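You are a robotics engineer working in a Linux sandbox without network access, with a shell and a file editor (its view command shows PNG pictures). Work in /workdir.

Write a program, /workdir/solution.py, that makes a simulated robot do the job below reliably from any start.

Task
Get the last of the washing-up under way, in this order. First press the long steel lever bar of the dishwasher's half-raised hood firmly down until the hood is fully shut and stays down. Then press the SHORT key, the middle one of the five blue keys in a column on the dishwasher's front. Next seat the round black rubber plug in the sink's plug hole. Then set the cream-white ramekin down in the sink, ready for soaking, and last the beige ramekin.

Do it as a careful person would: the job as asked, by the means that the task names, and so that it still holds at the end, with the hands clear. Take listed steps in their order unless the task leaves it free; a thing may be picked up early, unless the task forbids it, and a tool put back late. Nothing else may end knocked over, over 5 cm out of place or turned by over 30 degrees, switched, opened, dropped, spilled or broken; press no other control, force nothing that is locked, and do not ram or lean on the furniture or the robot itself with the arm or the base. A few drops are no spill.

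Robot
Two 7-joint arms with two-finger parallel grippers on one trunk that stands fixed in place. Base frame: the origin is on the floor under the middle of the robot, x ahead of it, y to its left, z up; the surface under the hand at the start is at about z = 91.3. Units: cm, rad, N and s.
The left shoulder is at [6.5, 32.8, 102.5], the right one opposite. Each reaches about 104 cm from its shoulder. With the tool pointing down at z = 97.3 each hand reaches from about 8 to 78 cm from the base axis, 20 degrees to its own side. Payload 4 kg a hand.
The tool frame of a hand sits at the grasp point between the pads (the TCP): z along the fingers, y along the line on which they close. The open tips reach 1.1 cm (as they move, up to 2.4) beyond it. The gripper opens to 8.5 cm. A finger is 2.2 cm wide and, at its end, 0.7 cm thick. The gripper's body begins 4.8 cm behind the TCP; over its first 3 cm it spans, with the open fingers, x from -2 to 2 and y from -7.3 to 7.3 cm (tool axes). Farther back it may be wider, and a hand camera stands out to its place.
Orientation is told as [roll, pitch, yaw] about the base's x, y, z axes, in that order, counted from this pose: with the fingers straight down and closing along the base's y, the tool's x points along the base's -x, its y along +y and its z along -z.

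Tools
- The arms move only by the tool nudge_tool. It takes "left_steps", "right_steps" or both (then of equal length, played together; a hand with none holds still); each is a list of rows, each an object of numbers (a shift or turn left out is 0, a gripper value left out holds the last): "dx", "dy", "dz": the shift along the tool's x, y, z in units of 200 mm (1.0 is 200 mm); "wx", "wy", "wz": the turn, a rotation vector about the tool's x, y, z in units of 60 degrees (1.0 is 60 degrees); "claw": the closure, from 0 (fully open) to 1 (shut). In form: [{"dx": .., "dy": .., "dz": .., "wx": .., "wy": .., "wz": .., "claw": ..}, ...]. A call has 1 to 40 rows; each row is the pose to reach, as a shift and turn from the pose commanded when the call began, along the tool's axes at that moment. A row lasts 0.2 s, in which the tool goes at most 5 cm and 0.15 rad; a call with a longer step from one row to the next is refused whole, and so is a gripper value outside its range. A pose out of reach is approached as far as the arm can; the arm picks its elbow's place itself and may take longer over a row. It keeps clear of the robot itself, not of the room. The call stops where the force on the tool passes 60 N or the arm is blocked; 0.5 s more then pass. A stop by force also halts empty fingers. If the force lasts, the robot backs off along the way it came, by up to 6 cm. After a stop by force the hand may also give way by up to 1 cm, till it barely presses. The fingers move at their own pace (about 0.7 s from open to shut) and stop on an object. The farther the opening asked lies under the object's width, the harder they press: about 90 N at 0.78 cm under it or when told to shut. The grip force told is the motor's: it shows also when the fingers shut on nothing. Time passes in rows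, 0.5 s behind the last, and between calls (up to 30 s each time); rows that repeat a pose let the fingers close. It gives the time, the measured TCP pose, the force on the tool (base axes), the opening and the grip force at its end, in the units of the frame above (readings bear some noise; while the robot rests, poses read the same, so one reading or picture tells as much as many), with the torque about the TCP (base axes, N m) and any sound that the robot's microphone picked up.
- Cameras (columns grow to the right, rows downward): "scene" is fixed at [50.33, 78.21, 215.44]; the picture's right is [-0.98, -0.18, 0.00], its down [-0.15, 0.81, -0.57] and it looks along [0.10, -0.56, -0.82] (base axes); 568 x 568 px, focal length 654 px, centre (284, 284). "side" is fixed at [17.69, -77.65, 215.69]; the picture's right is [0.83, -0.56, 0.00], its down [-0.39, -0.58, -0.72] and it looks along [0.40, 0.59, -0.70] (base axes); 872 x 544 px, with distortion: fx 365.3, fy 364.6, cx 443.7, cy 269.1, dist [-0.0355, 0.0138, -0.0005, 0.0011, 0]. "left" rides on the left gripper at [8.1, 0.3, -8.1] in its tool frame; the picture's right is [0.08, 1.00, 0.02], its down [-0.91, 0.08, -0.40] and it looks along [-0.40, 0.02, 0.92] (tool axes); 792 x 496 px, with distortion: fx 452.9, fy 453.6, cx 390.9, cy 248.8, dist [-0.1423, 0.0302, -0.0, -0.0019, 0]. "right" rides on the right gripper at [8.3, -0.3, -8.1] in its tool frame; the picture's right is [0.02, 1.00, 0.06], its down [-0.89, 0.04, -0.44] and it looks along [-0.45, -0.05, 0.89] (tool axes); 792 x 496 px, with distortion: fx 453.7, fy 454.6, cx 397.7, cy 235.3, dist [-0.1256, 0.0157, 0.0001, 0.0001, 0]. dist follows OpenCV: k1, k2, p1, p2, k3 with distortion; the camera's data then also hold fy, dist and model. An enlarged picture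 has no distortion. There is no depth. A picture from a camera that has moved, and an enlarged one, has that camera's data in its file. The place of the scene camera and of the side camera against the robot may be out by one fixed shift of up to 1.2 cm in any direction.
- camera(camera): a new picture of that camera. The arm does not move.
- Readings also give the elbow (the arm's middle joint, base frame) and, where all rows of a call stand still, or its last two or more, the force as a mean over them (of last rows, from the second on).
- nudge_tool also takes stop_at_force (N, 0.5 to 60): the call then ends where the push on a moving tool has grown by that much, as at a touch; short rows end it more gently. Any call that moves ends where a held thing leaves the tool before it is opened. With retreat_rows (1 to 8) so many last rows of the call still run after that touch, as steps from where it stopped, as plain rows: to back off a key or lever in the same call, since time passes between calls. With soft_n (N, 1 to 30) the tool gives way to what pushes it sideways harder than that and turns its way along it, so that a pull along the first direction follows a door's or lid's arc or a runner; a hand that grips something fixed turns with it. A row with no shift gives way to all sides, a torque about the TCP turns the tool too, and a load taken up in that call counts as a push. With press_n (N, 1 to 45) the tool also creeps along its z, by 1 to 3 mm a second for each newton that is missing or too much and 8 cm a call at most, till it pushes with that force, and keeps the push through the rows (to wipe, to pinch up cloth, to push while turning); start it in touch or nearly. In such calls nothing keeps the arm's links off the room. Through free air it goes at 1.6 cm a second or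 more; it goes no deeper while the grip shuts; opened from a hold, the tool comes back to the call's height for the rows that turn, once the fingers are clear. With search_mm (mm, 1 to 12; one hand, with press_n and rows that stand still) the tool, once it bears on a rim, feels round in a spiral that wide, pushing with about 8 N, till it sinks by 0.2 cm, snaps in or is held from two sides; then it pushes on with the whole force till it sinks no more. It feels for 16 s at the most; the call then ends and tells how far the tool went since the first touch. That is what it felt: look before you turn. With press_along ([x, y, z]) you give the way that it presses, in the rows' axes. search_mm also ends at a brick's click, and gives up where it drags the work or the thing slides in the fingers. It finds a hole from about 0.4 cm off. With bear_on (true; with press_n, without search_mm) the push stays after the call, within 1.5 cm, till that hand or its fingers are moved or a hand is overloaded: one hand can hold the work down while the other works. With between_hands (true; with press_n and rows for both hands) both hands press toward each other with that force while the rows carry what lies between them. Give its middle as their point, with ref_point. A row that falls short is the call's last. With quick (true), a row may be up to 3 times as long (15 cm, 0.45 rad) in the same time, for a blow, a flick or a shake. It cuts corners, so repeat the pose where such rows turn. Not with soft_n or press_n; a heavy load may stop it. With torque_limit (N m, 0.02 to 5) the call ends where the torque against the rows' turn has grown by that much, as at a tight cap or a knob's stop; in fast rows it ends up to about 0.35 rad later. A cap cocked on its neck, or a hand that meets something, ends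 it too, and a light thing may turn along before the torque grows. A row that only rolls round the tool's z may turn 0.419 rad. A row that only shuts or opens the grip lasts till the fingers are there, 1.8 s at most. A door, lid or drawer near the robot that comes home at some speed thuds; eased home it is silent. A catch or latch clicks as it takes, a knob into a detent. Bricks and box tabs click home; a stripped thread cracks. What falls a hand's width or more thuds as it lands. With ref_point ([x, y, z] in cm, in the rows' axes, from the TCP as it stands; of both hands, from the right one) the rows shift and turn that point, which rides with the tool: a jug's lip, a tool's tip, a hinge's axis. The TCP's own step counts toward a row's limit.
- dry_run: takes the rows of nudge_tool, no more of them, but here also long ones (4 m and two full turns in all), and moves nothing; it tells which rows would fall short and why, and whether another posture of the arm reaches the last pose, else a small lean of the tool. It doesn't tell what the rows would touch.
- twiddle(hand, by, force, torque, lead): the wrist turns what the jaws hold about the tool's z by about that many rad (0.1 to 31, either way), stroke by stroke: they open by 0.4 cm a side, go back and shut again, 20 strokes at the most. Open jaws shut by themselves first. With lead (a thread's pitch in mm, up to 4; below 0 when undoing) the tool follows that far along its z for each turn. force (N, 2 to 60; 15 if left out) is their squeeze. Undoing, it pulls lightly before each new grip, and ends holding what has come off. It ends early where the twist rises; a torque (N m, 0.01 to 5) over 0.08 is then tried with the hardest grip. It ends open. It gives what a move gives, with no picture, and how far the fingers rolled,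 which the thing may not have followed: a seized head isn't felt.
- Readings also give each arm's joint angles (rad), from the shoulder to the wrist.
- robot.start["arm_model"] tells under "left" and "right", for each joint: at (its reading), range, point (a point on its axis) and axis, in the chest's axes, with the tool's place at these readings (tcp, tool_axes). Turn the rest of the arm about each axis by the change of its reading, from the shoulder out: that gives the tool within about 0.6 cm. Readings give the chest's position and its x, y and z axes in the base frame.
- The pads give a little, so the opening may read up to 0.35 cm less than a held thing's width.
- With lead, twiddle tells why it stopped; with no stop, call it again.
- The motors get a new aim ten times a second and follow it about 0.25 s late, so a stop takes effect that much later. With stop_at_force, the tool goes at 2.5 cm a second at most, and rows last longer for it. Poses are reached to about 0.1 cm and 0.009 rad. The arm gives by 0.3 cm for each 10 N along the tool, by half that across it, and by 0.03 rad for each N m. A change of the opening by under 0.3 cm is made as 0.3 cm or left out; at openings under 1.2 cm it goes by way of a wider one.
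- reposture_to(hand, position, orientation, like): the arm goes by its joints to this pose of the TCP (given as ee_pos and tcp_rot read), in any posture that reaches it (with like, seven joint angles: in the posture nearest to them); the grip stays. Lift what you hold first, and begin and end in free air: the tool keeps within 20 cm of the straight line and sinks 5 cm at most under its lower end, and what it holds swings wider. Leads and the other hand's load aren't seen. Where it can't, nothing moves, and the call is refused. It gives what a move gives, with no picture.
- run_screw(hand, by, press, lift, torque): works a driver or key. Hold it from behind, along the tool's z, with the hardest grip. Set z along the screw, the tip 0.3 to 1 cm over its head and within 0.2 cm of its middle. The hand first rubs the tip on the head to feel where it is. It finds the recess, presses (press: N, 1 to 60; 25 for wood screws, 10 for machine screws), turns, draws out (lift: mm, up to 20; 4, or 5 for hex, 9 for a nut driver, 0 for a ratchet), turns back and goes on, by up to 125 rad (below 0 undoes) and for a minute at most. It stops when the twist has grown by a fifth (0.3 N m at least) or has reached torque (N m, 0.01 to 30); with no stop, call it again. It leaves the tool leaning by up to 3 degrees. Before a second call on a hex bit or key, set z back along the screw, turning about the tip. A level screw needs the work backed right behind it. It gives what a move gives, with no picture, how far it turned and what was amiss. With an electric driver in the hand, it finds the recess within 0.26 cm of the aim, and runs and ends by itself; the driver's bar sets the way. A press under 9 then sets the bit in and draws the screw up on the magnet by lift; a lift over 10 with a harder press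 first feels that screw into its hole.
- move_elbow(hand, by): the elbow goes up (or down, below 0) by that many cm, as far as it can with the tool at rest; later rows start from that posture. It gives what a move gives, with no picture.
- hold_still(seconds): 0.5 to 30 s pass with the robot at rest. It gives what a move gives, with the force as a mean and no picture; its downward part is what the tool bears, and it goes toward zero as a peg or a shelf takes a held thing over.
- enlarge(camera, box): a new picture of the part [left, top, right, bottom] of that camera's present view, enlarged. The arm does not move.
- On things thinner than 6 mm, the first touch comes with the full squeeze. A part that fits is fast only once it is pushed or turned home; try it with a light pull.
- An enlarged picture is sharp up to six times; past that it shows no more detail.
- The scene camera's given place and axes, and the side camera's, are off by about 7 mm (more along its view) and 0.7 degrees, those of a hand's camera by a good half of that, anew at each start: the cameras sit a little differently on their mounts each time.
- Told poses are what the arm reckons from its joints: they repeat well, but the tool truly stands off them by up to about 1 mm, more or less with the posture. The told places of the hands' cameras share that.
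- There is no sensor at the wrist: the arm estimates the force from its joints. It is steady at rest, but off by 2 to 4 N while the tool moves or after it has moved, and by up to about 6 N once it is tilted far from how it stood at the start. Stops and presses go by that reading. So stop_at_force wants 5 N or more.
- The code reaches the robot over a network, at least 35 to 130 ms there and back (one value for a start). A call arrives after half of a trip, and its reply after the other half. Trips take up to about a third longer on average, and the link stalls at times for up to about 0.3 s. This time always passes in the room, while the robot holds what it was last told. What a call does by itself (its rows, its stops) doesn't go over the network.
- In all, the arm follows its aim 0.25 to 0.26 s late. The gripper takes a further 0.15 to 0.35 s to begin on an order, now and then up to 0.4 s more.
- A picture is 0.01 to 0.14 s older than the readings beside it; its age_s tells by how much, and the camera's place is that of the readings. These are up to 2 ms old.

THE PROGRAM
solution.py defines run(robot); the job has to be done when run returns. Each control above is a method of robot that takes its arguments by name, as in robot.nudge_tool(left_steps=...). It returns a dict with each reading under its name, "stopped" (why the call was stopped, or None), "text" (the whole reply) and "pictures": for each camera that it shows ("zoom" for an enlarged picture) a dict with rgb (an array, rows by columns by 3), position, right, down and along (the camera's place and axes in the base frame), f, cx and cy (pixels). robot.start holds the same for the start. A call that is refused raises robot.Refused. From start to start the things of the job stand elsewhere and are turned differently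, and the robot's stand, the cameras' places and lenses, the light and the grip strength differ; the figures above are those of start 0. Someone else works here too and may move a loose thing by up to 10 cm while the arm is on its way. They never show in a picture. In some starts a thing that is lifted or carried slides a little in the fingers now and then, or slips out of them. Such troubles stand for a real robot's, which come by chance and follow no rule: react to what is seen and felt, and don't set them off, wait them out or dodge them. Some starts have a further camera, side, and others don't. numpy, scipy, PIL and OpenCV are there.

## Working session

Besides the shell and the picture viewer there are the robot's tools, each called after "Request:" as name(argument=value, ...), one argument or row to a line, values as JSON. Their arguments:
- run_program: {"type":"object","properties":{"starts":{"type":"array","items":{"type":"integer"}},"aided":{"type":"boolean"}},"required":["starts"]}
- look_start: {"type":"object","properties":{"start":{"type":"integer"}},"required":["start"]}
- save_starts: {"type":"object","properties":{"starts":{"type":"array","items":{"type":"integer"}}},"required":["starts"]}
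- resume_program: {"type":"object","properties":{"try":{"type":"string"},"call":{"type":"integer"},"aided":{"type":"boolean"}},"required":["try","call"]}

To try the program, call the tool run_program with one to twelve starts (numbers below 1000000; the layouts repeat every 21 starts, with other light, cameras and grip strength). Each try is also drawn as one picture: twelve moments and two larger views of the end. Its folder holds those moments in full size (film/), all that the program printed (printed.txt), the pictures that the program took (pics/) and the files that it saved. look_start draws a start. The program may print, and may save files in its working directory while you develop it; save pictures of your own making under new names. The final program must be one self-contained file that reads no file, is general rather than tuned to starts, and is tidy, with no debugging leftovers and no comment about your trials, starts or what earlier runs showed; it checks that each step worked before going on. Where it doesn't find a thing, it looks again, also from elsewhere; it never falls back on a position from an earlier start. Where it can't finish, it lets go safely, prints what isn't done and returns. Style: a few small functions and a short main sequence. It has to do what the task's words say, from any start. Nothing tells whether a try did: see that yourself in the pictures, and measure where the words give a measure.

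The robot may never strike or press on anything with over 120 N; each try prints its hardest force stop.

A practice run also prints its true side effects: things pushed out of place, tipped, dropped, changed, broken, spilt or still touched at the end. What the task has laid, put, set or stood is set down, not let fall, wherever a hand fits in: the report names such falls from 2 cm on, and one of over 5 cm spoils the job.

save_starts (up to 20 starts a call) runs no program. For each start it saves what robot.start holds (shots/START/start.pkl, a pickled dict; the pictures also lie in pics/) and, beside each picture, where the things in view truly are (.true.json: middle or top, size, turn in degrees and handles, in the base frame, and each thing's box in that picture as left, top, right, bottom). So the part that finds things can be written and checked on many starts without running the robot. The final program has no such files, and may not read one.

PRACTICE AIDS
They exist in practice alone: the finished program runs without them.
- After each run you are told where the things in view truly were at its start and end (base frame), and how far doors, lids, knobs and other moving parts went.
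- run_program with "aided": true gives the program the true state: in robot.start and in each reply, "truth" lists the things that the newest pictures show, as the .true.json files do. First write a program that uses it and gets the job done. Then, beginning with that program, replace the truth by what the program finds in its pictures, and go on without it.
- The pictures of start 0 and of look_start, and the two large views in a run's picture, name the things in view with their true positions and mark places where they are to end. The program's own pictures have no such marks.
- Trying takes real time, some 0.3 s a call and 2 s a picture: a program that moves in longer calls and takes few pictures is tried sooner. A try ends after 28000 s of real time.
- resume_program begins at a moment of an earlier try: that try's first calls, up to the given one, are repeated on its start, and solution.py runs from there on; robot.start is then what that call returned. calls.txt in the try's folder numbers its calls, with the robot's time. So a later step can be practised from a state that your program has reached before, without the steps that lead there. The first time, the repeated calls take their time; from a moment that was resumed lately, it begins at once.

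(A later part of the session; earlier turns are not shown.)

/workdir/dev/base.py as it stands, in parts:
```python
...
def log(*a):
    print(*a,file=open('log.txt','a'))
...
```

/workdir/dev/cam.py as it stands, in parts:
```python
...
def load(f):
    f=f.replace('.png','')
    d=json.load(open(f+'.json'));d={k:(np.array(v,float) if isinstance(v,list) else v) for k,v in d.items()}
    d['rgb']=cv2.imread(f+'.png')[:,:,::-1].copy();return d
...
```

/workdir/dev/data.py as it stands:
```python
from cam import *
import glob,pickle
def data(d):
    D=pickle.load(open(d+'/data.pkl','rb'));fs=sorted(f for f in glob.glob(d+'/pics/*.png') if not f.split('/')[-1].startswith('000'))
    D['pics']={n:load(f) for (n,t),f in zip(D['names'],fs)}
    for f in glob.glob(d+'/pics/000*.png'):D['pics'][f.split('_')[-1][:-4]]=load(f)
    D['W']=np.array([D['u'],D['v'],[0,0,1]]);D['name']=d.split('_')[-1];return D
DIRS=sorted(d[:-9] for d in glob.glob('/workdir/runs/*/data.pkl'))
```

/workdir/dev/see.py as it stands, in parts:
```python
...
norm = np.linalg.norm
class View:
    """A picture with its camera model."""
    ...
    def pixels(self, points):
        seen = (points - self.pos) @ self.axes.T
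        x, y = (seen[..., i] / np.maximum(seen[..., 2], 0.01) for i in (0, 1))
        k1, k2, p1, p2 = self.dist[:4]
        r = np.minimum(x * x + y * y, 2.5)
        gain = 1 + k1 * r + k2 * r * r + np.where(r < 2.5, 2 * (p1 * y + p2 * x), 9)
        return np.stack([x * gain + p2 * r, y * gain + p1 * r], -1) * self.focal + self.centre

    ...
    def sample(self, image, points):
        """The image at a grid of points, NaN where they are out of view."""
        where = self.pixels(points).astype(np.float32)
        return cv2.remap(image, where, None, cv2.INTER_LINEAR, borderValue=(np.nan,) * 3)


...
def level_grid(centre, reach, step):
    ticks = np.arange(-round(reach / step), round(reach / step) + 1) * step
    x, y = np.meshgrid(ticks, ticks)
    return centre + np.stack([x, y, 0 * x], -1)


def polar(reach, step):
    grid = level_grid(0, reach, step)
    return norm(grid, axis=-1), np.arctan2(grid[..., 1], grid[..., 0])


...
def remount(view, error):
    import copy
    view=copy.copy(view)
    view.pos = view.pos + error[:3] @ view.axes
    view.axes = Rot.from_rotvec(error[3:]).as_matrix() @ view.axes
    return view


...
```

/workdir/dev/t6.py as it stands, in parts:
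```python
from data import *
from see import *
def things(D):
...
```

View /workdir/v/a.png

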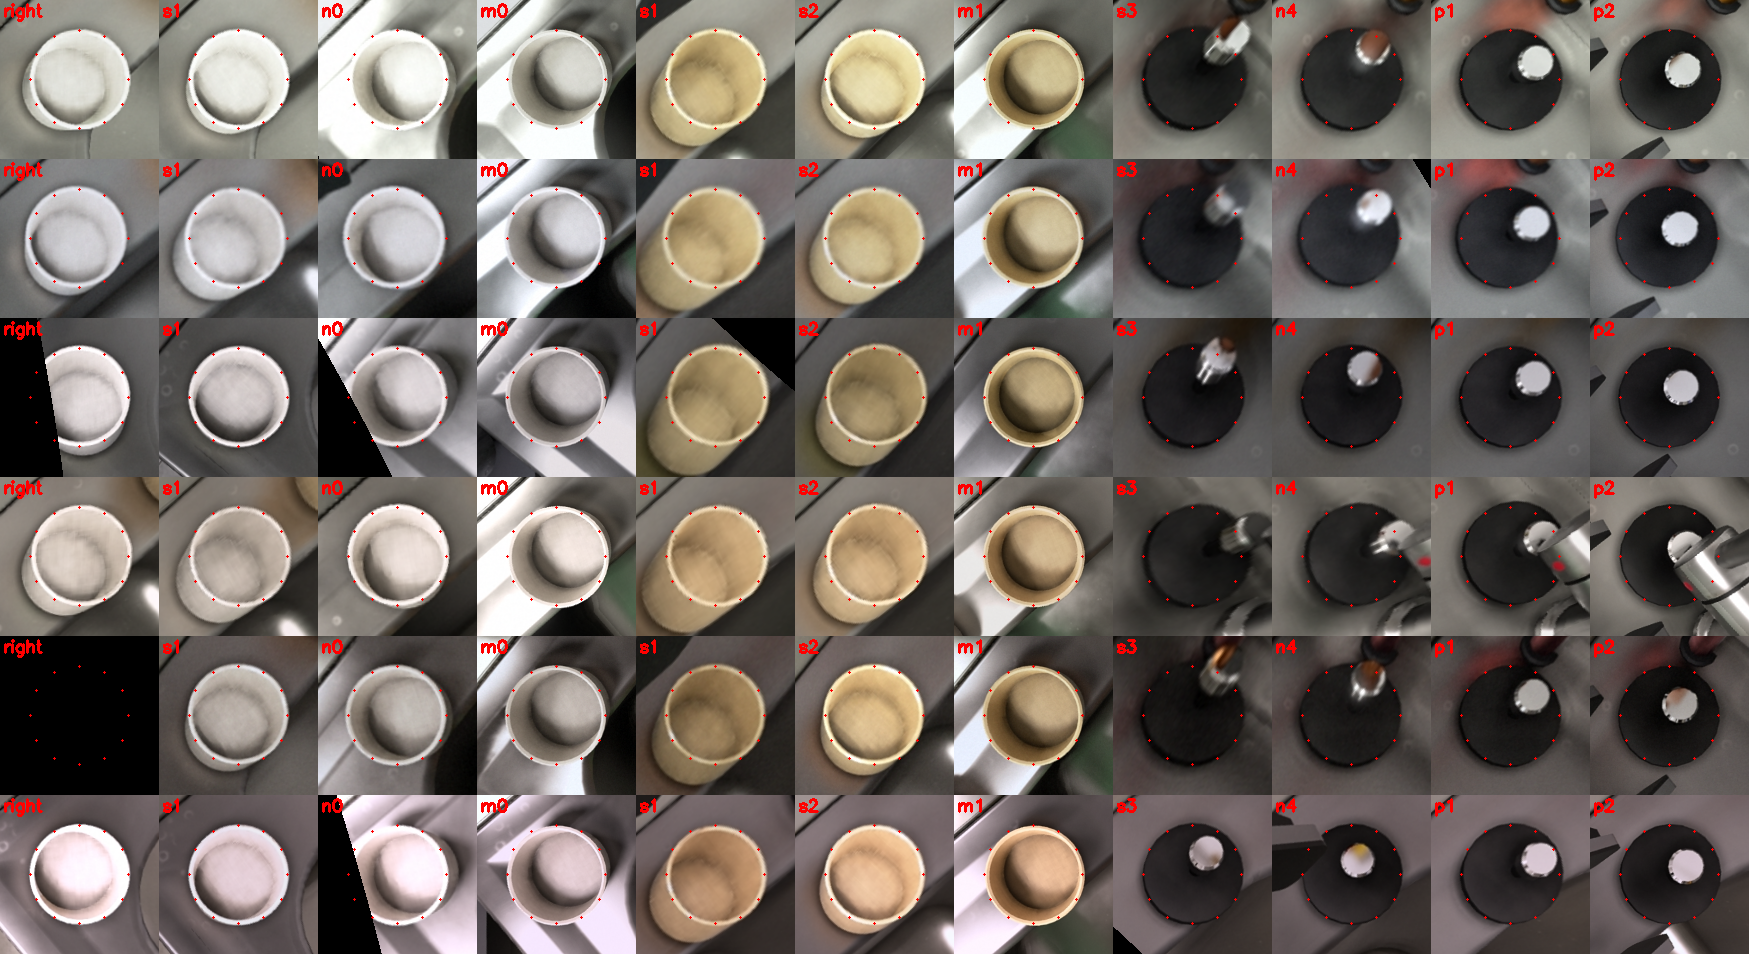

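```bash
cd /workdir/dev && cat >> see.py <<'E'


def circles(view, near, reach, step=0.12):
    """Level circles of a ramekin's or the plug's size, as (score, centre, radius), best first."""
    grid = level_grid(near, reach + 4, step)
    shade = cv2.GaussianBlur(view.sample(np.log(view.grey + 10), grid), None, 0.8)
    dy, dx = np.gradient(shade, step)
    slope = np.nan_to_num(dx + 1j * dy)
    edge = slope ** 2 / (abs(slope) ** 2 + 0.2 ** 2)
    radius, angle = polar(4.5, step)
    sizes = np.arange(3.0, 3.95, 0.1)
    rings = [np.exp(-((radius - size) / 0.2) ** 2 - 2j * angle) for size in sizes]
    from scipy import signal
    scores = np.array([signal.fftconvolve(edge, (ring / abs(ring).sum()).astype(np.complex64), "same").real for ring in rings])
    best = scores.max(axis=0)
    peaks = (best == ndimage.maximum_filter(best, int(4 / step))) & (best > 0.2)
    return sorted(zip(best[peaks], grid[peaks], sizes[scores.argmax(axis=0)[peaks]]), key=lambda c: -c[0])


def colours(view, centre, radius):
    turn = np.linspace(0, 2 * np.pi, 60)
    ring = np.stack([np.cos(turn), np.sin(turn), 0 * turn], -1) * radius
    inner, rim, outer = np.nanmedian(view.sample(view.rgb, centre + np.multiply.outer([0.75, 1, 1.25], ring)), axis=1) / np.median(view.rgb / (view.grey[..., None] + 1), axis=(0, 1))
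    return np.array([inner.mean()/outer.mean(), inner.mean()/np.median(view.grey), rim.mean()/np.median(view.grey), (inner[0]-inner[2])/(inner[0]+inner[2]), inner[1]/(inner[0]+inner[2])*2-1,inner.mean()])
E
cat > t7.py <<'E'
from t6 import *
import time,warnings;warnings.simplefilter('ignore')
A={};F=[]
for d in DIRS:
    D=data(d);m=pickle.load(open(d+'/mount.pk','rb'));T=things(D)
    for n,p in D['pics'].items():
        if n[0] in 'lb' or n in('scene','side'):continue
        V=remount(View(p),m)
        for ks in(('white','beige'),('plug',)):
            c0=D['o']+np.array([5,-25,0])@D['W'];c0[2]=T[ks[0]][2];t=time.time()
            C=circles(V,c0,35);got=set()
            for s,c,r in C:
                k=[k for k in ks if norm(c-T[k])<.7];f=np.r_[s,r,colours(V,c,r)]
                if k:got.add(k[0]);A.setdefault(k[0],[]).append((np.r_[f,norm(c-T[k[0]])],D['name']+n))
                elif s>.27:F.append((ks[0],D['name']+n,(D['W']@(c-D['o'])).round()[:2],f,round(min(norm((c-x)[:2]) for x in T.values()),1)))
            for k in ks:
                x,y=V.pixels(T[k])
                if k not in got and 50<x<740 and 50<y<330:print('miss',D['name'],n,k)
print(time.time()-t)
for k,a in A.items():
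    x=np.array([b[0] for b in a]);print(k,len(x));print(np.nanpercentile(x,[0,5,50,95,100],axis=0));print([(b[1],round(b[0][0],2),round(b[0][-1],2)) for b in a if b[0][0]<.33 or b[0][-1]>.3])
for f in sorted(F,key=lambda f:-f[3][0]):
    if (f[0]=='plug' and f[3][2]<.9 and f[3][3]<1) or (f[0]=='white' and f[3][3]>1):print(*f)
E
python3 t7.py | sed 's/np.float64//g'
```

```text
0.4969921112060547
white 30
[[  0.22   3.     0.67   1.26   1.34  -0.03  -0.03 112.51   0.04]
 [  0.48   3.25   0.9    1.37   1.44  -0.01  -0.03 118.12   0.04]
 [  0.86   3.5    1.64   1.87   2.1    0.01  -0.02 189.     0.16]
 [  0.91   3.6    2.81   2.47   2.73   0.05  -0.   222.59   0.3 ]
 [  0.93   3.6    3.42   3.19   3.15   0.07   0.01 227.57   0.6 ]]
[('start22right', (0.87), (0.31)), ('start34s2', (0.22), (0.6))]
beige 46
[[  0.22   3.     0.8    0.79   1.36   0.11   0.    74.42   0.04]
 [  0.38   3.     0.97   1.18   1.42   0.14   0.01  93.22   0.08]
 [  0.84   3.4    1.41   1.64   1.95   0.2    0.05 156.5    0.2 ]
 [  0.9    3.5    1.78   3.05   3.31   0.25   0.09 195.61   0.56]
 [  0.91   3.6    2.12   3.51   4.39   0.27   0.09 205.39   0.65]]
[('start21right', (0.57), (0.47)), ('start22c0', (0.6), (0.38)), ('start22n4', (0.79), (0.53)), ('start29r1', (0.62), (0.44)), ('start29s2', (0.88), (0.39)), ('start29s3', (0.73), (0.65)), ('start29c0', (0.52), (0.47)), ('start29n4', (0.72), (0.65)), ('start29p1', (0.22), (0.56)), ('start31r1', (0.85), (0.4)), ('start31s3', (0.68), (0.49)), ('start31c0', (0.47), (0.43)), ('start31n4', (0.73), (0.56)), ('start31m0', (0.34), (0.33))]
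plug 38
[[ 0.34  3.1   0.23  0.31  0.31 -0.06 -0.06 20.85  0.03]
 [ 0.51  3.49  0.27  0.32  0.37 -0.06 -0.05 24.96  0.05]
 [ 0.76  3.7   0.37  0.41  0.66 -0.03 -0.03 34.9   0.14]
 [ 0.94  3.72  0.57  0.54  0.98 -0.    0.01 48.1   0.42]
 [ 0.95  3.8   0.62  0.79  1.    0.01  0.03 48.97  0.51]]
[('start22r1', (0.44), (0.3)), ('start22n4', (0.77), (0.32)), ('start22p1', (0.92), (0.38)), ('start22right', (0.54), (0.4)), ('start31s3', (0.74), (0.5)), ('start31n4', (0.67), (0.38)), ('start36s1', (0.52), (0.3)), ('start36right', (0.34), (0.51))]
white start29n0 [-22. -28.] [  0.75   3.     1.35   1.94   1.44   0.01  -0.01 165.78] 0.7
plug start31s2 [ 33. -13.] [ 0.73  3.6   0.58  0.43  0.46 -0.03 -0.03 35.04] 1.0
white start31m1 [ -2. -28.] [ 0.69  3.    0.48  1.04  1.77  0.04 -0.02 87.67] 3.6
white start36n0 [-22. -27.] [  0.67   3.     1.35   1.98   1.07  -0.01  -0.03 224.96] 1.1
white start22m1 [ -5. -28.] [ 0.64  3.1   0.55  1.09  1.79  0.04  0.   92.26] 3.6
white start22m0 [-23. -15.] [  0.6    3.8    2.7    2.67   1.61  -0.01  -0.01 231.63] 19.0
white start31p2 [34. -2.] [ 0.56  3.    1.19  1.04  0.84  0.06 -0.03 97.31] 11.1
white start22c0 [  2. -26.] [  0.55   3.     1.22   2.68   1.96   0.17   0.06 160.06] 4.0
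white start31c0 [  3. -25.] [  0.54   3.     1.25   2.71   2.07   0.13   0.02 143.85] 4.3
white start29r1 [  5. -28.] [  0.53   3.1    1.26   1.4    0.95   0.18   0.07 105.1 ] 2.5
white start29s2 [  4. -44.] [  0.53   3.6    2.02   2.33   1.78  -0.02  -0.02 153.05] 16.6
white start22p2 [ 40. -34.] [ 0.52  3.4   1.63  1.04  0.8   0.02  0.02 93.28] 12.0
white start29p3 [ 19. -20.] [  0.52   3.     1.99   2.08   1.27  -0.01  -0.01 162.26] 9.4
plug start31m1 [  1. -10.] [ 0.52  3.    0.39  0.19  0.35  0.05  0.1  16.26] 18.5
plug start31p1 [32. -6.] [ 0.51  3.2   0.68  0.83  1.02  0.   -0.01 77.65] 6.9
plug start22m1 [ 1. -9.] [ 0.5   3.    0.47  0.27  0.42  0.01  0.04 22.45] 19.6
plug start36n4 [ 7. -5.] [ 0.5   3.1   0.61  0.86  1.03  0.01  0.   64.27] 24.2
white start21c0 [ -5. -26.] [  0.48   3.     1.43   2.48   1.51   0.13   0.06 183.41] 3.0
white start21m1 [-14. -28.] [  0.48   3.     0.56   1.3    1.82   0.03  -0.01 109.33] 3.8
white start29n0 [  4. -44.] [  0.48   3.3    1.81   1.77   1.2   -0.02  -0.01 150.94] 16.2
plug start31r1 [-13.   4.] [ 0.48  3.1   0.32  0.14  0.27  0.06  0.04 11.87] 32.6
white start36p1 [ 27. -21.] [  0.46   3.3    1.15   1.18   1.1   -0.03   0.01 109.87] 16.0
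white start29c0 [  4. -25.] [  0.45   3.     1.51   2.86   1.72   0.16   0.06 127.94] 4.2
plug start29n0 [-11.   9.] [0.45 3.4  0.35 0.08 0.14 0.05 0.1  6.61] 39.0
white start34m1 [ -4. -46.] [ 0.45  3.9   1.6   1.27  1.2  -0.02 -0.02 81.69] 17.8
plug start36s3 [ 38. -38.] [ 0.44  3.    0.64  0.33  0.41  0.06  0.04 26.52] 27.1
plug start22n0 [-18. -14.] [ 0.44  3.1   0.15  0.14  0.26  0.04 -0.03 13.82] 17.1
white start31n4 [ 19. -38.] [ 0.44  3.9   0.91  1.23  1.2   0.03  0.03 98.42] 15.7
plug start21s3 [ 38. -38.] [ 0.43  3.1   0.61  0.43  0.57  0.03  0.02 44.08] 13.4
white start34r1 [ -4. -27.] [  0.43   3.     1.79   2.85   2.36   0.16   0.06 142.59] 2.1
plug start21right [ 29. -28.] [ 0.43  3.    0.41  0.28  0.42 -0.02 -0.03 32.67] 1.4
white start34n4 [ 18. -37.] [ 0.43  3.9   0.94  1.13  1.16  0.13  0.02 77.21] 16.6
plug start31n4 [ 7. -5.] [ 0.43  3.3   0.58  0.79  0.95  0.   -0.   63.56] 23.4
white start34p2 [ 34. -39.] [ 0.43  3.2   1.35  1.5   1.01  0.01  0.04 88.67] 11.5
white start31m0 [ -6. -37.] [  0.43   3.     1.38   2.75   2.26  -0.06  -0.03 259.38] 8.4
plug start21n0 [-11.   9.] [ 0.43  3.    0.48  0.09  0.13  0.07  0.11 10.41] 37.7
plug start34n0 [-18. -14.] [0.42 3.2  0.13 0.13 0.28 0.11 0.03 9.36] 14.2
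white start21m0 [-23. -16.] [  0.42   3.9    1.31   2.31   1.65  -0.02  -0.02 236.81] 13.5
plug start36m0 [-22. -14.] [ 0.42  3.3   0.71  0.61  0.71  0.    0.05 57.12] 14.1
plug start31m0 [ -4. -11.] [ 0.42  3.    0.46  0.24  0.38  0.05  0.08 22.79] 17.9
white start31s1 [-20. -50.] [  0.42   3.4    1.74   1.56   0.95  -0.03  -0.01 165.07] 25.6
white start22m0 [-19. -27.] [  0.42   3.3    0.8    1.85   2.02  -0.01  -0.01 160.27] 9.9
white start34s1 [ -7. -46.] [  0.42   3.9    2.35   2.23   1.68  -0.04  -0.   153.39] 18.5
plug start29p1 [ 37. -38.] [ 0.42  3.3   0.77  0.63  0.63  0.01  0.03 45.31] 15.6
white start29n4 [ 19. -38.] [ 0.42  3.9   0.99  1.35  1.33  0.04 -0.02 83.24] 11.8
white start21n4 [ 18. -37.] [ 0.42  3.9   0.91  1.08  1.12  0.05  0.   92.95] 15.3
plug start21p1 [ 36. -38.] [ 0.42  3.2   0.64  0.48  0.56  0.04  0.03 54.55] 12.5
white start36p1 [ 18. -38.] [  0.42   3.9    1.18   1.34   1.26  -0.01   0.02 124.66] 11.5
white start36s2 [ 27. -21.] [  0.42   3.5    1.14   1.15   1.11  -0.02   0.03 109.98] 16.3
white start34m0 [-23. -17.] [  0.42   3.9    4.99   3.21   2.39  -0.06  -0.03 238.53] 13.3
white start36n4 [ 26. -42.] [  0.41   3.3    1.69   2.1    1.66  -0.03  -0.01 156.  ] 19.8
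plug start29m0 [-22. -13.] [ 0.41  3.    0.74  0.6   0.82 -0.03  0.07 49.51] 14.8
plug start34r1 [ 31. -27.] [ 0.41  3.3   0.66  0.47  0.55 -0.03 -0.01 23.66] 0.9
plug start31m0 [-10. -44.] [ 0.41  3.2   0.84  0.74  0.81 -0.01  0.03 69.78] 15.8
white start36p1 [ 25. -43.] [  0.41   3.5    1.53   1.93   1.54  -0.02  -0.01 179.07] 19.7
plug start21m1 [ -6. -10.] [ 0.41  3.1   0.65  0.36  0.47  0.05  0.05 30.33] 18.5
white start36s3 [ 25. -42.] [  0.41   3.4    1.49   1.87   1.4   -0.01  -0.02 149.59] 19.3
white start29p1 [ 33. -26.] [  0.41   3.     1.53   1.43   1.18  -0.     0.01 103.6 ] 8.2
white start36p2 [ 18. -38.] [  0.41   3.9    1.23   1.48   1.37  -0.01   0.01 114.29] 11.4
white start34s2 [ -6. -46.] [  0.41   3.9    2.24   2.61   1.77  -0.05  -0.02 186.28] 18.1
plug start36m1 [-12. -46.] [ 0.41  3.    0.68  0.24  0.25  0.03 -0.04 20.1 ] 20.5
plug start21n4 [ 37. -38.] [ 0.4   3.3   0.64  0.66  0.76  0.02  0.03 56.63] 12.7
white start21c0 [ -7. -12.] [  0.4    3.1    1.26   1.84   1.48  -0.02  -0.02 135.85] 16.2
white start29s1 [  3. -45.] [  0.4    3.4    1.67   1.51   1.14  -0.02  -0.01 134.02] 17.0
white start22n4 [ 19. -38.] [  0.4    3.9    0.92   1.09   1.11   0.14  -0.07 104.  ] 16.6
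white start29m1 [  5. -44.] [ 0.4   3.7   1.45  1.25  1.1  -0.01 -0.   92.33] 16.1
plug start31s3 [ 38. -38.] [ 0.4   3.    0.73  0.46  0.5   0.02  0.03 35.57] 25.6
plug start22n4 [ 37. -38.] [ 0.4   3.3   0.68  0.63  0.71  0.02  0.02 60.33] 13.5
plug start21right [ 38. -38.] [ 0.4   3.    0.78  0.5   0.53  0.02  0.02 58.36] 13.2
white start31m0 [-20. -16.] [  0.4    3.     2.46   1.15   0.57  -0.    -0.01 108.38] 19.1
white start34p2 [ 37. -24.] [ 0.4   3.9   1.99  1.44  1.13 -0.01 -0.   85.21] 6.2
white start21r1 [-24. -16.] [  0.4    3.     1.26   1.11   0.95  -0.    -0.   122.82] 13.9
plug start22r1 [-13.  -4.] [ 0.4   3.2   0.71  0.5   0.61  0.03 -0.01 40.98] 24.4
plug start29n4 [ 7. -4.] [ 0.4   3.    0.71  0.82  1.   -0.01 -0.01 50.55] 23.8
white start34s3 [ 18. -38.] [ 0.4   3.9   1.1   1.45  1.29 -0.    0.02 98.59] 17.3
white start29s3 [ 18. -38.] [  0.39   3.9    1.17   1.45   1.31  -0.    -0.01 103.47] 12.4
white start21p2 [ 33. -39.] [  0.39   3.2    1.38   1.31   0.87   0.04  -0.   134.65] 12.0
plug start31n4 [ 37. -38.] [ 0.39  3.6   0.76  0.72  0.77  0.02  0.04 58.1 ] 25.8
white start36p2 [ 26. -42.] [  0.39   3.3    1.68   2.2    1.85  -0.02  -0.01 170.26] 19.4
plug start34m0 [-34. -26.] [ 0.39  3.5   0.81  0.69  0.8  -0.   -0.01 51.01] 17.9
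plug start34n4 [ 7. -4.] [ 0.39  3.    0.69  0.86  1.08 -0.01  0.   58.46] 26.0
white start21s3 [ 17. -37.] [  0.39   3.9    1.12   1.19   1.12   0.01   0.01 121.93] 16.0
plug start29s3 [ 38. -38.] [ 0.39  3.    0.86  0.45  0.45  0.03 -0.   32.06] 16.8
white start29p3 [ 34. -39.] [  0.39   3.2    1.52   1.6    0.9    0.01  -0.   125.04] 14.5
white start36n1 [-14.   2.] [  0.39   3.5    7.84   3.17   1.07  -0.16   0.28 195.29] 31.0
white start21p2 [ 38. -25.] [  0.39   3.     1.46   1.39   1.19   0.     0.   142.58] 8.8
plug start34n0 [-11.   9.] [0.39 3.2  0.3  0.05 0.1  0.21 0.04 3.88] 37.4
white start29c0 [ -7. -12.] [ 0.39  3.2   1.27  2.2   1.82 -0.01 -0.02 98.14] 21.4
plug start29n0 [-18. -14.] [ 0.39  3.2   0.16  0.16  0.3   0.05  0.01 13.79] 14.6
white start22m0 [ -8. -38.] [  0.39   3.8    1.22   2.78   2.23  -0.01  -0.03 240.7 ] 9.4
plug start34s2 [-3. -5.] [ 0.39  3.2   0.65  0.7   0.9   0.01 -0.   49.58] 22.8
white start34c0 [ -7. -13.] [ 0.39  3.    1.27  2.14  1.76 -0.03 -0.02 85.79] 16.2
white start31s3 [ 18. -37.] [  0.39   3.9    1.16   1.36   1.22   0.     0.02 106.47] 14.8
plug start22n1 [-5. 13.] [0.39 3.   0.35 0.12 0.22 0.05 0.06 7.47] 41.2
white start22c0 [ -7. -12.] [  0.39   3.2    1.26   2.1    1.69   0.    -0.01 125.5 ] 16.1
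plug start22n4 [ 7. -4.] [ 0.39  3.    0.74  0.83  1.   -0.   -0.   79.56] 24.7
white start29s2 [37. -6.] [  0.39   3.     1.25   1.65   1.47  -0.03  -0.01 108.2 ] 25.0
white start31c0 [ -7. -11.] [  0.38   3.1    1.26   2.05   1.65  -0.02  -0.02 108.84] 16.8
white start36c0 [ -6. -12.] [  0.38   3.2    1.27   2.02   1.65  -0.02  -0.01 122.44] 17.3
white start36s2 [ 25. -41.] [  0.38   3.     1.61   1.26   0.75  -0.01  -0.01 121.08] 18.2
plug start31m0 [-17. -15.] [ 0.38  3.2   0.88  0.55  0.54  0.03  0.03 51.88] 17.8
plug start22m1 [ -7. -48.] [ 0.38  3.    0.61  0.28  0.28 -0.04 -0.03 23.52] 19.8
white start36p3 [ 19. -38.] [  0.38   3.9    1.03   1.28   1.22   0.05   0.   109.94] 11.8
plug start21p1 [31. -6.] [  0.38   3.     0.78   0.97   1.05  -0.01  -0.01 109.61] 21.1
plug start36s2 [-3. -5.] [ 0.38  3.2   0.67  0.66  0.82  0.03  0.   63.78] 23.4
white start36s3 [ 27. -21.] [  0.38   3.4    1.1    1.34   1.27  -0.01   0.   107.35] 16.6
white start31n0 [-23. -14.] [  0.38   3.     1.5    1.82   1.58  -0.02  -0.02 170.73] 22.0
plug start21s2 [-3. -6.] [ 0.38  3.2   0.67  0.75  0.93  0.01  0.   76.57] 22.6
plug start21n4 [ 7. -4.] [ 0.38  3.    0.72  0.93  1.14  0.01  0.   79.98] 26.4
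white start29m1 [ 10. -22.] [ 0.38  3.3   1.23  1.31  1.1  -0.01 -0.01 96.74] 6.6
white start31n1 [-16.   2.] [  0.38   3.5    6.     3.34   3.24  -0.11   0.22 191.62] 31.4
plug start29n0 [-11. -60.] [ 0.38  3.1   0.85  0.28  0.3  -0.01 -0.03 23.97] 34.3
plug start31r1 [-1. -6.] [ 0.38  3.1   0.78  0.74  0.88  0.01 -0.01 64.18] 22.6
white start22s2 [37. -8.] [  0.37   3.1    1.75   1.76   1.36  -0.03  -0.   157.61] 18.1
white start31n1 [-3.  3.] [ 0.37  3.8   0.94  1.46  1.42 -0.03  0.06 83.96] 31.2
white start29p1 [ 22. -46.] [  0.37   3.4    1.12   1.42   1.37   0.03   0.01 102.97] 19.0
plug start29s2 [-3. -5.] [ 0.37  3.2   0.65  0.77  0.95  0.02 -0.01 50.29] 25.0
white start31c0 [-11.  -4.] [ 0.37  3.    0.75  1.22  1.45 -0.01 -0.01 64.42] 24.4
plug start29r1 [-25. -13.] [ 0.37  3.    0.82  0.94  0.87 -0.01  0.01 70.35] 14.8
white start22n0 [-17.   7.] [  0.37   3.1    0.95   1.59   1.62  -0.11   0.35 162.68] 36.2
plug start31s2 [-3. -5.] [ 0.37  3.1   0.66  0.75  0.94  0.01 -0.02 60.8 ] 23.6
plug start31m1 [ 10. -12.] [ 0.37  3.9   0.76  0.68  0.79 -0.   -0.01 57.21] 16.8
plug start36p3 [ 10. -12.] [ 0.37  3.9   0.82  0.85  0.99  0.02  0.01 73.37] 15.7
white start31s2 [37. -8.] [  0.37   3.3    2.01   2.     1.33  -0.03  -0.02 161.18] 7.6
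plug start29n1 [-5. 12.] [0.37 3.   0.37 0.15 0.27 0.04 0.06 7.71] 41.9
plug start36p2 [ 24. -14.] [ 0.37  3.    0.69  0.86  1.1  -0.01 -0.05 66.65] 18.3
plug start34p1 [ 36. -38.] [ 0.37  3.1   0.75  0.52  0.57  0.06  0.07 34.58] 11.5
plug start31r1 [-22. -14.] [ 0.37  3.9   0.41  0.5   1.3  -0.01  0.24 43.53] 21.1
white start29n1 [-3.  3.] [ 0.37  3.9   0.99  1.53  1.42 -0.03  0.06 80.7 ] 32.7
white start21s1 [-26. -15.] [  0.37   3.6    0.79   1.02   1.09  -0.     0.   124.59] 15.7
white start29n1 [-5.  6.] [ 0.37  3.1   2.14  1.26  1.11 -0.02  0.11 66.32] 35.8
plug start36n0 [-11.   9.] [ 0.37  3.6   0.39  0.11  0.19  0.14  0.1  12.97] 38.3
plug start34n4 [ 37. -38.] [ 0.37  3.2   0.81  0.63  0.57  0.03  0.08 42.92] 11.8
plug start36n0 [-18. -14.] [ 0.37  3.2   0.18  0.19  0.39  0.1   0.06 21.32] 14.4
plug start21right [-26. -13.] [  0.37   3.9    0.86   0.9    0.98   0.     0.01 105.03] 16.7
white start22n1 [-5.  6.] [ 0.37  3.3   1.62  1.19  1.12 -0.01  0.13 76.64] 34.6
plug start21p1 [ 12. -11.] [ 0.36  3.    0.67  0.68  0.8   0.01 -0.   76.95] 23.0
plug start21r1 [  3. -22.] [ 0.36  3.2   0.8   0.59  0.64  0.03  0.01 65.27] 8.6
plug start29n4 [ 37. -38.] [ 0.36  3.3   0.85  0.71  0.71  0.01  0.01 44.03] 15.8
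plug start22s2 [-3. -5.] [ 0.36  3.3   0.66  0.71  0.9   0.   -0.   63.7 ] 23.9
white start31n4 [ 41. -39.] [  0.36   3.     1.57   1.39   1.1   -0.01  -0.01 111.75] 27.5
plug start21n0 [-18. -14.] [ 0.36  3.1   0.17  0.16  0.33  0.03  0.05 18.26] 14.3
white start31n4 [ 33. -19.] [  0.36   3.2    1.38   1.62   1.37  -0.01  -0.   130.29] 6.2
white start34s2 [37. -8.] [  0.36   3.2    1.88   1.88   1.35  -0.05  -0.01 134.06] 19.7
white start31right [-26. -15.] [  0.36   3.8    0.8    1.11   1.16  -0.01  -0.   118.48] 23.6
plug start31m0 [  6. -28.] [ 0.36  3.    0.74  0.74  1.34  0.16  0.01 70.09] 0.1
white start22p2 [ 34. -39.] [  0.36   3.2    1.61   1.6    0.99   0.    -0.   143.76] 13.6
plug start21p2 [ 47. -25.] [ 0.36  3.    0.67  0.69  0.78 -0.01  0.02 70.35] 16.9
plug start34s1 [-26. -13.] [ 0.36  3.9   0.8   0.9   0.96  0.   -0.01 61.67] 17.6
white start31m1 [ 12. -22.] [ 0.36  3.    1.21  1.15  0.96 -0.01 -0.02 97.22] 7.9
white start34n0 [ -5. -46.] [  0.36   3.9    1.8    1.52   1.13  -0.03  -0.01 108.8 ] 18.3
plug start36s1 [-13.  -6.] [ 0.36  3.8   0.62  0.57  0.78  0.04  0.   59.43] 24.0
plug start34s2 [ 38. -38.] [ 0.36  3.    0.83  0.51  0.51  0.03  0.03 36.18] 12.0
white start22s2 [ 31. -40.] [  0.36   3.     2.84   1.24   0.62  -0.01  -0.01 110.9 ] 14.1
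white start29s2 [ 24. -38.] [ 0.36  3.8   1.23  1.13  0.99 -0.01 -0.   74.47] 10.2
white start29m1 [ -0. -37.] [  0.36   3.4    4.     3.44   2.62  -0.02  -0.01 254.52] 11.8
< truncated lines 179-617 >
... -0.02  0.01 88.84] 17.4
white start21m1 [-11. -37.] [  0.29   3.     1.11   2.67   2.61  -0.05  -0.05 224.09] 10.7
white start22s3 [ 54. -35.] [  0.28   3.7    2.25   1.57   1.31  -0.02  -0.01 140.14] 23.6
white start22s2 [ -6. -47.] [  0.28   3.3    1.35   1.2    1.26  -0.08  -0.03 107.45] 19.2
plug start34c0 [  4. -21.] [ 0.28  3.9   0.74  0.68  0.88 -0.   -0.01 27.13] 10.1
plug start31right [ 25. -11.] [ 0.28  3.6   0.69  0.68  0.76 -0.01 -0.01 72.33] 6.9
plug start21n1 [-12.   2.] [ 0.28  3.4   0.18  0.23  0.44  0.06  0.06 16.85] 31.0
white start21s2 [-11. -28.] [  0.28   3.1    1.03   1.29   1.09  -0.01  -0.01 131.51] 6.6
white start31m0 [  0. -31.] [  0.28   3.2    1.05   1.12   1.01   0.02  -0.02 105.72] 6.7
white start21s3 [ 22. -21.] [  0.28   3.9    1.43   1.45   1.3   -0.01  -0.01 148.29] 10.0
plug start22s2 [ -5. -42.] [ 0.28  3.1   0.79  0.77  0.87 -0.05  0.   69.19] 14.5
plug start36right [-22. -14.] [ 0.28  3.9   0.87  0.67  0.73  0.03  0.03 82.06] 13.7
plug start22n0 [-11.  -0.] [ 0.28  3.6   0.76  0.56  0.65  0.02  0.02 56.7 ] 28.3
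plug start34right [-8.  2.] [ 0.28  3.1   0.73  0.7   0.83  0.03  0.01 50.78] 30.6
white start34n0 [-32. -18.] [ 0.28  3.4   2.22  1.02  0.71 -0.05 -0.04 72.87] 18.7
plug start21r1 [-13.   0.] [ 0.28  3.    0.66  0.44  0.52  0.04  0.01 48.15] 28.5
white start34s2 [ -2. -38.] [  0.28   3.7    1.15   1.69   1.55   0.01   0.01 120.45] 9.3
plug start21r1 [ -0. -42.] [ 0.28  3.1   0.79  0.65  0.7  -0.02 -0.   71.64] 14.4
white start36s2 [ -7. -20.] [  0.28   3.4    1.19   1.29   1.18   0.01  -0.   123.8 ] 9.8
plug start29m1 [  1. -10.] [ 0.28  3.    0.61  0.26  0.33  0.06  0.05 19.04] 19.6
plug start29m0 [-16. -21.] [ 0.28  3.9   0.24  0.15  0.21  0.09  0.   12.66] 10.0
white start21r1 [ 22. -53.] [  0.28   3.3    1.2    1.31   1.38  -0.07  -0.03 144.58] 27.1
white start22r1 [ -5. -20.] [  0.28   3.6    1.27   1.46   1.3   -0.    -0.01 119.24] 9.5
white start22p1 [ 36. -25.] [  0.28   3.     1.17   1.29   1.12   0.01   0.01 128.62] 4.0
white start29n0 [-18.   1.] [  0.28   3.4    1.05   1.91   1.84  -0.12   0.29 163.37] 29.3
plug start36r1 [ 20. -41.] [ 0.28  3.    0.32  0.27  0.3   0.    0.02 27.25] 15.7
white start36s2 [  4. -31.] [  0.28   3.1    1.     1.16   1.12  -0.01  -0.03 111.78] 6.6
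white start22p2 [ 26. -14.] [ 0.28  3.9   0.89  1.05  1.1   0.    0.01 94.49] 12.7
white start29s2 [ -8. -20.] [  0.28   3.4    1.2    1.54   1.42  -0.01  -0.   101.05] 16.8
white start22m1 [  5. -21.] [ 0.28  3.5   1.24  1.14  1.    0.01  0.06 96.76] 7.4
plug start31s2 [29.  4.] [ 0.28  3.    0.8   0.79  1.07 -0.04  0.01 63.59] 16.8
white start22n4 [ 23. -12.] [  0.28   3.9    0.95   1.4    1.54  -0.02   0.01 133.78] 16.3
plug start21r1 [  8. -45.] [ 0.28  3.3   0.82  0.84  0.88 -0.06 -0.03 93.06] 20.0
plug start34r1 [ 3. 22.] [ 0.28  3.    0.58  0.32  0.34 -0.01  0.03 15.83] 50.8
plug start22m1 [-15. -19.] [ 0.28  3.    0.56  0.27  0.27 -0.05 -0.04 23.  ] 11.0
plug start29right [-9. -1.] [ 0.28  3.7   0.74  0.65  0.76  0.01 -0.   58.98] 30.3
white start31m0 [-19. -26.] [  0.28   3.8    0.97   2.64   2.65  -0.03  -0.04 248.83] 13.0
white start22s3 [ 22. -20.] [  0.28   3.9    1.41   1.49   1.37  -0.    -0.01 132.86] 10.9
plug start34m0 [-18. -15.] [ 0.28  3.    0.74  0.38  0.45  0.07  0.05 28.07] 13.7
plug start29n4 [33. -9.] [ 0.28  3.    0.65  0.76  0.93  0.01 -0.02 46.99] 19.8
plug start21m0 [-18. -15.] [ 0.28  3.2   0.45  0.2   0.31  0.06  0.09 20.89] 13.1
white start21n4 [22. -9.] [  0.28   3.3    1.2    1.82   1.86  -0.02  -0.01 157.39] 19.7
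white start31s3 [ 54. -26.] [  0.28   3.1    1.05   1.31   1.39  -0.02  -0.02 102.45] 26.3
white start31s2 [ 22. -18.] [  0.28   3.5    1.14   1.29   1.19  -0.01  -0.02 104.17] 11.3
white start34p2 [ 28. -37.] [ 0.28  3.    1.54  1.19  0.77  0.02  0.04 70.05] 9.9
white start21c0 [-6. -6.] [ 0.28  3.1   0.9   1.34  1.53 -0.02 -0.01 99.07] 22.5
white start36p2 [ 10. -37.] [  0.28   3.     1.29   1.64   1.46   0.     0.01 127.06] 9.3
white start22p1 [33. -7.] [  0.28   3.2    1.45   1.11   0.98   0.02   0.01 110.71] 18.8
plug start31n4 [ 20. -40.] [ 0.28  3.5   0.82  1.    1.14  0.08  0.04 80.09] 18.4
white start21m1 [-14. -10.] [  0.28   3.5    3.57   1.97   1.4   -0.14   0.29 165.84] 18.1
white start34s3 [ 32. -23.] [ 0.28  3.    1.8   1.37  1.07 -0.01 -0.02 93.37] 4.6
plug start22s2 [27. -3.] [ 0.28  3.    0.64  0.36  0.38 -0.05 -0.02 32.42] 23.1
plug start21s1 [ 22. -62.] [  0.28   3.     0.76   0.89   1.    -0.05  -0.02 108.85] 35.7
white start22s2 [ -8. -20.] [  0.28   3.7    1.17   1.38   1.27  -0.    -0.01 123.08] 8.1
white start22s3 [34. -6.] [  0.28   3.     1.3    1.53   1.3   -0.03   0.   135.74] 19.7
white start34p1 [ 49. -33.] [ 0.28  3.    2.18  1.31  1.34 -0.02 -0.02 86.79] 17.6
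plug start29n0 [-33. -18.] [ 0.28  3.    0.35  0.3   0.54 -0.02 -0.04 25.41] 13.6
plug start21right [-41. -28.] [ 0.28  3.5   0.39  0.48  0.69 -0.03 -0.01 56.21] 22.9
white start21n0 [-21. -23.] [  0.28   3.     1.4    1.99   1.81  -0.02  -0.02 231.69] 6.2
white start31s2 [-14. -28.] [ 0.28  3.3   0.91  1.18  1.25 -0.01 -0.02 95.45] 8.3
white start22n0 [-18.   2.] [  0.28   3.     1.05   1.82   1.75  -0.1    0.27 185.7 ] 31.3
white start36s3 [35. -8.] [ 0.28  3.3   1.51  1.16  1.1   0.03 -0.02 92.93] 29.7
white start21s2 [ 22. -55.] [  0.28   3.     1.39   1.69   1.55  -0.07  -0.04 172.44] 29.0
plug start29s2 [30. -1.] [ 0.28  3.9   0.39  0.3   0.33 -0.02 -0.05 19.92] 26.6
white start21s1 [-19. -20.] [  0.28   3.9    1.08   1.2    1.17   0.     0.   145.58] 7.7
plug start36s3 [ 25. -11.] [ 0.28  3.1   0.78  0.91  1.06 -0.02 -0.04 73.15] 20.6
white start21n0 [-11. -30.] [  0.28   3.7    1.08   1.41   1.3   -0.01  -0.02 164.69] 7.2
plug start31m1 [ -0. -23.] [ 0.28  3.    0.84  0.79  0.82 -0.04  0.19 66.54] 7.9
plug start36p1 [ 25. -13.] [ 0.28  3.    0.76  0.65  0.74 -0.03 -0.02 60.  ] 19.8
white start31n0 [-27. -16.] [  0.28   3.2    1.02   1.72   1.73  -0.02  -0.02 161.6 ] 24.2
white start31s3 [  4. -20.] [  0.28   3.     1.96   1.33   0.8   -0.    -0.01 103.96] 8.1
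white start21n4 [ 11. -37.] [ 0.28  3.9   1.29  1.1   0.96  0.04 -0.02 95.16] 16.8
white start22right [-10. -19.] [  0.28   3.9    1.2    1.27   1.16   0.    -0.01 120.07] 9.1
white start22n0 [-21. -16.] [  0.28   3.     4.     1.75   0.64  -0.01  -0.01 178.3 ] 17.6
plug start21right [ 11. -17.] [ 0.28  3.    0.66  0.41  0.43 -0.03  0.06 48.22] 18.6
white start29n4 [ 33. -22.] [ 0.28  3.    1.49  1.4   1.27 -0.01  0.01 86.58] 9.6
white start34r1 [ -9. -13.] [ 0.28  3.2   1.23  1.8   1.65 -0.01 -0.01 90.23] 16.9
plug start34s3 [ 25. -12.] [ 0.28  3.1   0.76  0.89  1.06 -0.02 -0.03 60.79] 16.9
white start22p2 [ 28. -37.] [ 0.28  3.3   1.04  1.05  0.86  0.13 -0.05 94.78] 12.3
plug start31s1 [-14.  -5.] [ 0.28  3.    0.67  0.53  0.67  0.02 -0.   56.15] 24.1
plug start36n4 [ 34. -27.] [ 0.28  3.    0.65  0.59  0.78  0.06 -0.08 44.07] 22.0
white start34n0 [ -9. -27.] [ 0.28  3.1   1.21  1.01  0.88  0.01 -0.03 72.61] 6.4
plug start36m0 [-16. -21.] [ 0.28  3.7   0.26  0.16  0.21  0.15  0.04 15.11] 9.4
white start36n1 [-15.   8.] [  0.28   3.     1.87   2.65   1.95  -0.16   0.35 163.59] 36.3
white start34p1 [29. -9.] [ 0.28  3.    0.78  1.08  1.16 -0.02  0.   71.56] 18.5
white start31n4 [  6. -15.] [  0.28   3.3    0.97   1.25   1.27  -0.    -0.   100.59] 13.2
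white start21r1 [-11. -29.] [  0.28   3.     0.99   1.37   1.19   0.03   0.01 151.9 ] 6.5
white start21p1 [ 26. -37.] [  0.28   3.2    1.     1.06   1.04   0.01   0.01 120.27] 10.7
plug start34m1 [-12. -47.] [ 0.28  3.1   0.4   0.29  0.33  0.02  0.02 18.41] 19.0
white start29p3 [ 28. -37.] [ 0.28  3.2   1.08  1.16  1.01  0.07 -0.05 90.46] 9.8
white start31n0 [-19. -37.] [  0.28   3.     1.07   2.69   2.63  -0.05  -0.03 252.87] 15.3
white start22right [ -3. -31.] [  0.28   3.     1.06   1.38   1.29   0.03  -0.02 131.08] 6.5
white start22s2 [ -3. -31.] [  0.28   3.1    1.07   1.54   1.41   0.02  -0.02 137.22] 6.5
white start36c0 [-5. -5.] [ 0.28  3.3   0.88  1.46  1.7  -0.02 -0.   88.6 ] 23.9
white start21n0 [-17. -37.] [  0.28   3.8    1.31   2.07   1.75  -0.04  -0.04 241.11] 9.1
plug start29s2 [ 33. -48.] [ 0.28  3.3   0.61  0.34  0.35 -0.03 -0.05 22.63] 22.4
plug start34c0 [  6. -22.] [ 0.28  3.    0.58  0.57  0.71  0.   -0.   22.75] 11.1
white start22right [ -1. -37.] [  0.28   3.3    1.15   1.22   1.07   0.04  -0.02 115.44] 10.8
white start31n0 [-17.  -9.] [  0.28   3.     1.86   1.93   1.81  -0.1    0.27 181.26] 22.3
white start31right [-18. -20.] [  0.28   3.9    1.05   1.01   0.96   0.    -0.   108.36] 14.2
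plug start21s1 [-27. -38.] [  0.28   3.6    0.87   0.88   0.88   0.01   0.01 106.79] 13.4
white start22n0 [-27. -18.] [  0.28   3.     1.1    1.28   1.21  -0.     0.01 130.36] 20.7
white start22c0 [-7. -5.] [ 0.28  3.2   0.65  1.25  1.53 -0.01 -0.   74.8 ] 23.6
white start22s3 [ 21. -13.] [  0.28   3.     0.86   1.18   1.34  -0.01  -0.01 105.22] 16.6
white start21p1 [ 38. -25.] [  0.28   3.     1.17   1.13   1.01   0.     0.01 128.4 ] 8.3
white start21c0 [-11.  -6.] [ 0.28  3.    0.74  1.09  1.22 -0.   -0.01 80.92] 23.4
plug start31s3 [ 3. -7.] [ 0.28  3.    0.6   0.75  1.02  0.02 -0.01 58.4 ] 21.5
white start31c0 [-6. -5.] [ 0.28  3.2   0.93  1.48  1.78 -0.01 -0.02 78.67] 23.4
plug start29s1 [4. 1.] [ 0.28  3.    0.65  0.33  0.33 -0.   -0.04 28.87] 29.8
plug start31right [-13.  -6.] [ 0.28  3.    0.72  0.52  0.63  0.02  0.   55.71] 23.3
white start29p2 [ 24. -17.] [ 0.28  3.4   0.99  1.19  1.25 -0.02 -0.01 81.9 ] 10.9
plug start34s1 [ 12. -38.] [ 0.28  3.    0.35  0.33  0.4  -0.    0.06 22.68] 17.7
white start36n0 [  5. -31.] [  0.28   3.5    1.02   1.16   1.1   -0.01  -0.03 131.48] 7.0
plug start34c0 [-11.  -4.] [ 0.28  3.1   0.57  0.82  1.15  0.02 -0.02 32.83] 24.7
plug start21n0 [-11.  -1.] [ 0.28  3.5   0.82  0.63  0.65  0.02  0.03 73.37] 28.1
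white start22n4 [ 27. -31.] [  0.28   3.     1.28   1.3    1.15   0.01  -0.01 124.75] 7.5
plug start22n0 [-14. -43.] [ 0.28  3.8   0.53  0.34  0.35 -0.05  0.   34.87] 15.1
plug start22c0 [  5. -21.] [ 0.28  3.9   0.76  0.63  0.73  0.    0.   37.74] 7.5
plug start34c0 [-10.   4.] [ 0.28  3.    0.44  0.37  0.67  0.04  0.   14.8 ] 32.6
white start29c0 [-6. -8.] [ 0.28  3.3   1.05  1.87  1.75 -0.02 -0.02 83.36] 24.4
white start31c0 [ -7. -26.] [  0.28   3.     1.69   2.82   1.73  -0.01  -0.02 149.49] 2.7
white start22r1 [ -3. -27.] [  0.27   3.     1.07   1.38   1.18   0.01   0.   112.35] 6.3
white start36n4 [ 23. -12.] [ 0.27  3.7   1.    1.25  1.36 -0.03 -0.02 93.06] 19.7
white start21s3 [ 25. -37.] [  0.27   3.2    0.95   1.02   1.03  -0.01   0.01 104.64] 10.7
plug start31s2 [ 24. -47.] [ 0.27  3.    0.77  0.33  0.34 -0.01 -0.01 26.89] 26.0
plug start29p1 [ 50. -23.] [ 0.27  3.9   0.79  0.54  0.58 -0.    0.01 39.21] 25.3
white start36right [ -4. -50.] [  0.27   3.     1.27   1.65   0.93  -0.02  -0.02 203.36] 21.5
plug start22m0 [-32. -18.] [ 0.27  3.3   0.49  0.26  0.31 -0.05 -0.03 22.7 ] 25.3
plug start21p1 [19. -9.] [ 0.27  3.    0.85  0.67  0.67  0.01  0.   76.38] 20.9
white start22s1 [-19. -20.] [  0.27   3.9    1.15   1.31   1.25   0.    -0.   126.75] 12.7
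plug start36p3 [  9. -47.] [ 0.27  3.    0.9   0.87  0.71 -0.01 -0.01 74.6 ] 19.0
white start29p2 [ 18. -29.] [ 0.27  3.    2.39  1.01  0.95  0.    0.   69.92] 7.4
white start36n0 [-18. -36.] [  0.27   3.     1.05   2.28   2.28  -0.06   0.03 258.95] 9.8
plug start34s2 [26. -0.] [ 0.27  3.4   0.74  0.32  0.33 -0.01  0.01 23.01] 27.9
white start31c0 [-7. -8.] [ 0.27  3.1   1.08  1.8   1.62 -0.03 -0.02 95.3 ] 20.7
plug start21n4 [-1. -4.] [ 0.27  3.    0.79  0.72  0.81  0.02  0.03 62.54] 24.5
white start29p2 [ 22. -37.] [ 0.27  3.    1.31  1.43  1.19  0.03 -0.02 98.75] 10.0
white start34n0 [-18.   1.] [  0.27   3.3    1.05   2.29   2.14  -0.12   0.29 164.21] 29.1
white start36right [-22.  -9.] [  0.27   3.2    1.18   1.97   1.81  -0.11   0.13 242.28] 18.5
white start36right [-13. -23.] [  0.27   3.6    1.17   1.04   0.93   0.01  -0.01 128.5 ] 11.3
plug start36s2 [ 42. -13.] [ 0.27  3.    0.51  0.51  0.76  0.    0.01 48.79] 33.5
white start36n0 [  4. -28.] [  0.27   3.     1.09   1.14   1.09  -0.02  -0.04 128.65] 6.5
plug start36p1 [ 31. -30.] [ 0.27  3.    0.74  0.48  0.56  0.15 -0.16 44.93] 18.6
white start21n0 [-18.   1.] [  0.27   3.3    1.04   1.79   1.76  -0.12   0.2  208.53] 29.3
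white start21p2 [ 23. -29.] [  0.27   3.     2.7    1.24   1.04   0.    -0.   127.55] 7.3
white start31n4 [ 35. -47.] [ 0.27  3.    1.17  1.12  1.01 -0.    0.03 90.02] 34.3
white start29n4 [ 33. -19.] [ 0.27  3.    1.32  1.44  1.29 -0.01  0.   88.86] 11.5
white start34c0 [ 11. -13.] [ 0.27  3.2   0.99  1.1   1.11  0.02 -0.   44.13] 20.5
plug start29m0 [-37. -32.] [ 0.27  3.    0.85  0.58  0.64 -0.01 -0.01 47.73] 14.2
plug start34s1 [  0. -42.] [ 0.27  3.1   0.71  0.94  0.92  0.15  0.02 64.76] 13.9
white start22s2 [  5. -61.] [  0.27   3.6    1.03   1.32   1.33  -0.08  -0.03 117.7 ] 32.3
white start34p1 [ 33. -23.] [ 0.27  3.    1.03  1.08  1.06  0.01 -0.01 71.54] 4.9
white start21n0 [-23. -17.] [  0.27   3.     1.22   1.79   1.68  -0.02  -0.02 208.26] 12.1
plug start34n4 [ 29. -12.] [ 0.27  3.2   0.85  1.    1.02 -0.01 -0.01 68.02] 15.7
white start22c0 [-7. -8.] [  0.27   3.3    1.05   1.72   1.55  -0.01  -0.01 102.5 ] 20.5
plug start31m0 [-13. -49.] [ 0.27  3.2   0.84  0.65  0.72 -0.03  0.04 61.5 ] 22.4
plug start34s3 [33.  2.] [ 0.27  3.5   0.8   0.54  0.61  0.01 -0.03 36.97] 29.0
white start21right [-32. -30.] [  0.27   3.     1.11   1.51   1.4   -0.01  -0.01 177.35] 14.7
plug start31s2 [ 43. -13.] [ 0.27  3.    0.61  0.45  0.58 -0.01 -0.01 36.38] 11.4
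white start21s2 [ 18. -51.] [  0.27   3.1    0.98   1.36   1.44  -0.07  -0.03 139.1 ] 26.6
white start22r1 [ 25. -37.] [  0.27   3.3    1.01   1.25   1.21  -0.02   0.   102.2 ] 13.3
white start22s2 [ -2. -44.] [  0.27   3.4    1.09   1.28   1.18  -0.08  -0.03 114.66] 17.4
plug start22s2 [ 43. -26.] [ 0.27  3.    0.69  0.43  0.54  0.07 -0.06 38.12] 11.2
white start22n4 [23. -9.] [  0.27   3.4    1.19   1.59   1.51  -0.01   0.   151.91] 18.8
white start21n4 [ 33. -19.] [  0.27   3.     1.25   1.78   1.63  -0.01  -0.   153.72] 8.4
plug start34m1 [-16. -53.] [ 0.27  3.7   0.57  0.21  0.21  0.01  0.01 13.56] 24.5
plug start34n0 [ -8. -40.] [ 0.27  3.8   0.65  0.46  0.8  -0.03  0.01 33.02] 13.0
plug start36r1 [ -3. -20.] [ 0.27  3.9   0.86  0.97  0.96  0.01 -0.02 98.13] 8.0
plug start29s2 [27. -2.] [ 0.27  3.2   0.57  0.32  0.32 -0.01 -0.03 20.9 ] 25.4
plug start36p1 [33.  2.] [ 0.27  3.    0.74  0.51  0.62 -0.01 -0.03 47.1 ] 35.9
white start21s1 [-32. -13.] [  0.27   3.     0.99   1.63   1.66  -0.01  -0.01 198.12] 20.7
white start29r1 [  3. -43.] [  0.27   3.     2.42   1.65   1.07  -0.01  -0.02 124.12] 15.6
plug start36s2 [27. -3.] [ 0.27  3.3   0.66  0.37  0.37 -0.   -0.03 35.26] 29.2
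white start36s2 [ 34. -20.] [  0.27   3.9    1.22   1.27   1.16   0.06   0.05 121.84] 23.1
white start36p3 [  9. -45.] [  0.27   3.     1.19   1.22   0.71  -0.02  -0.   104.75] 17.0
```

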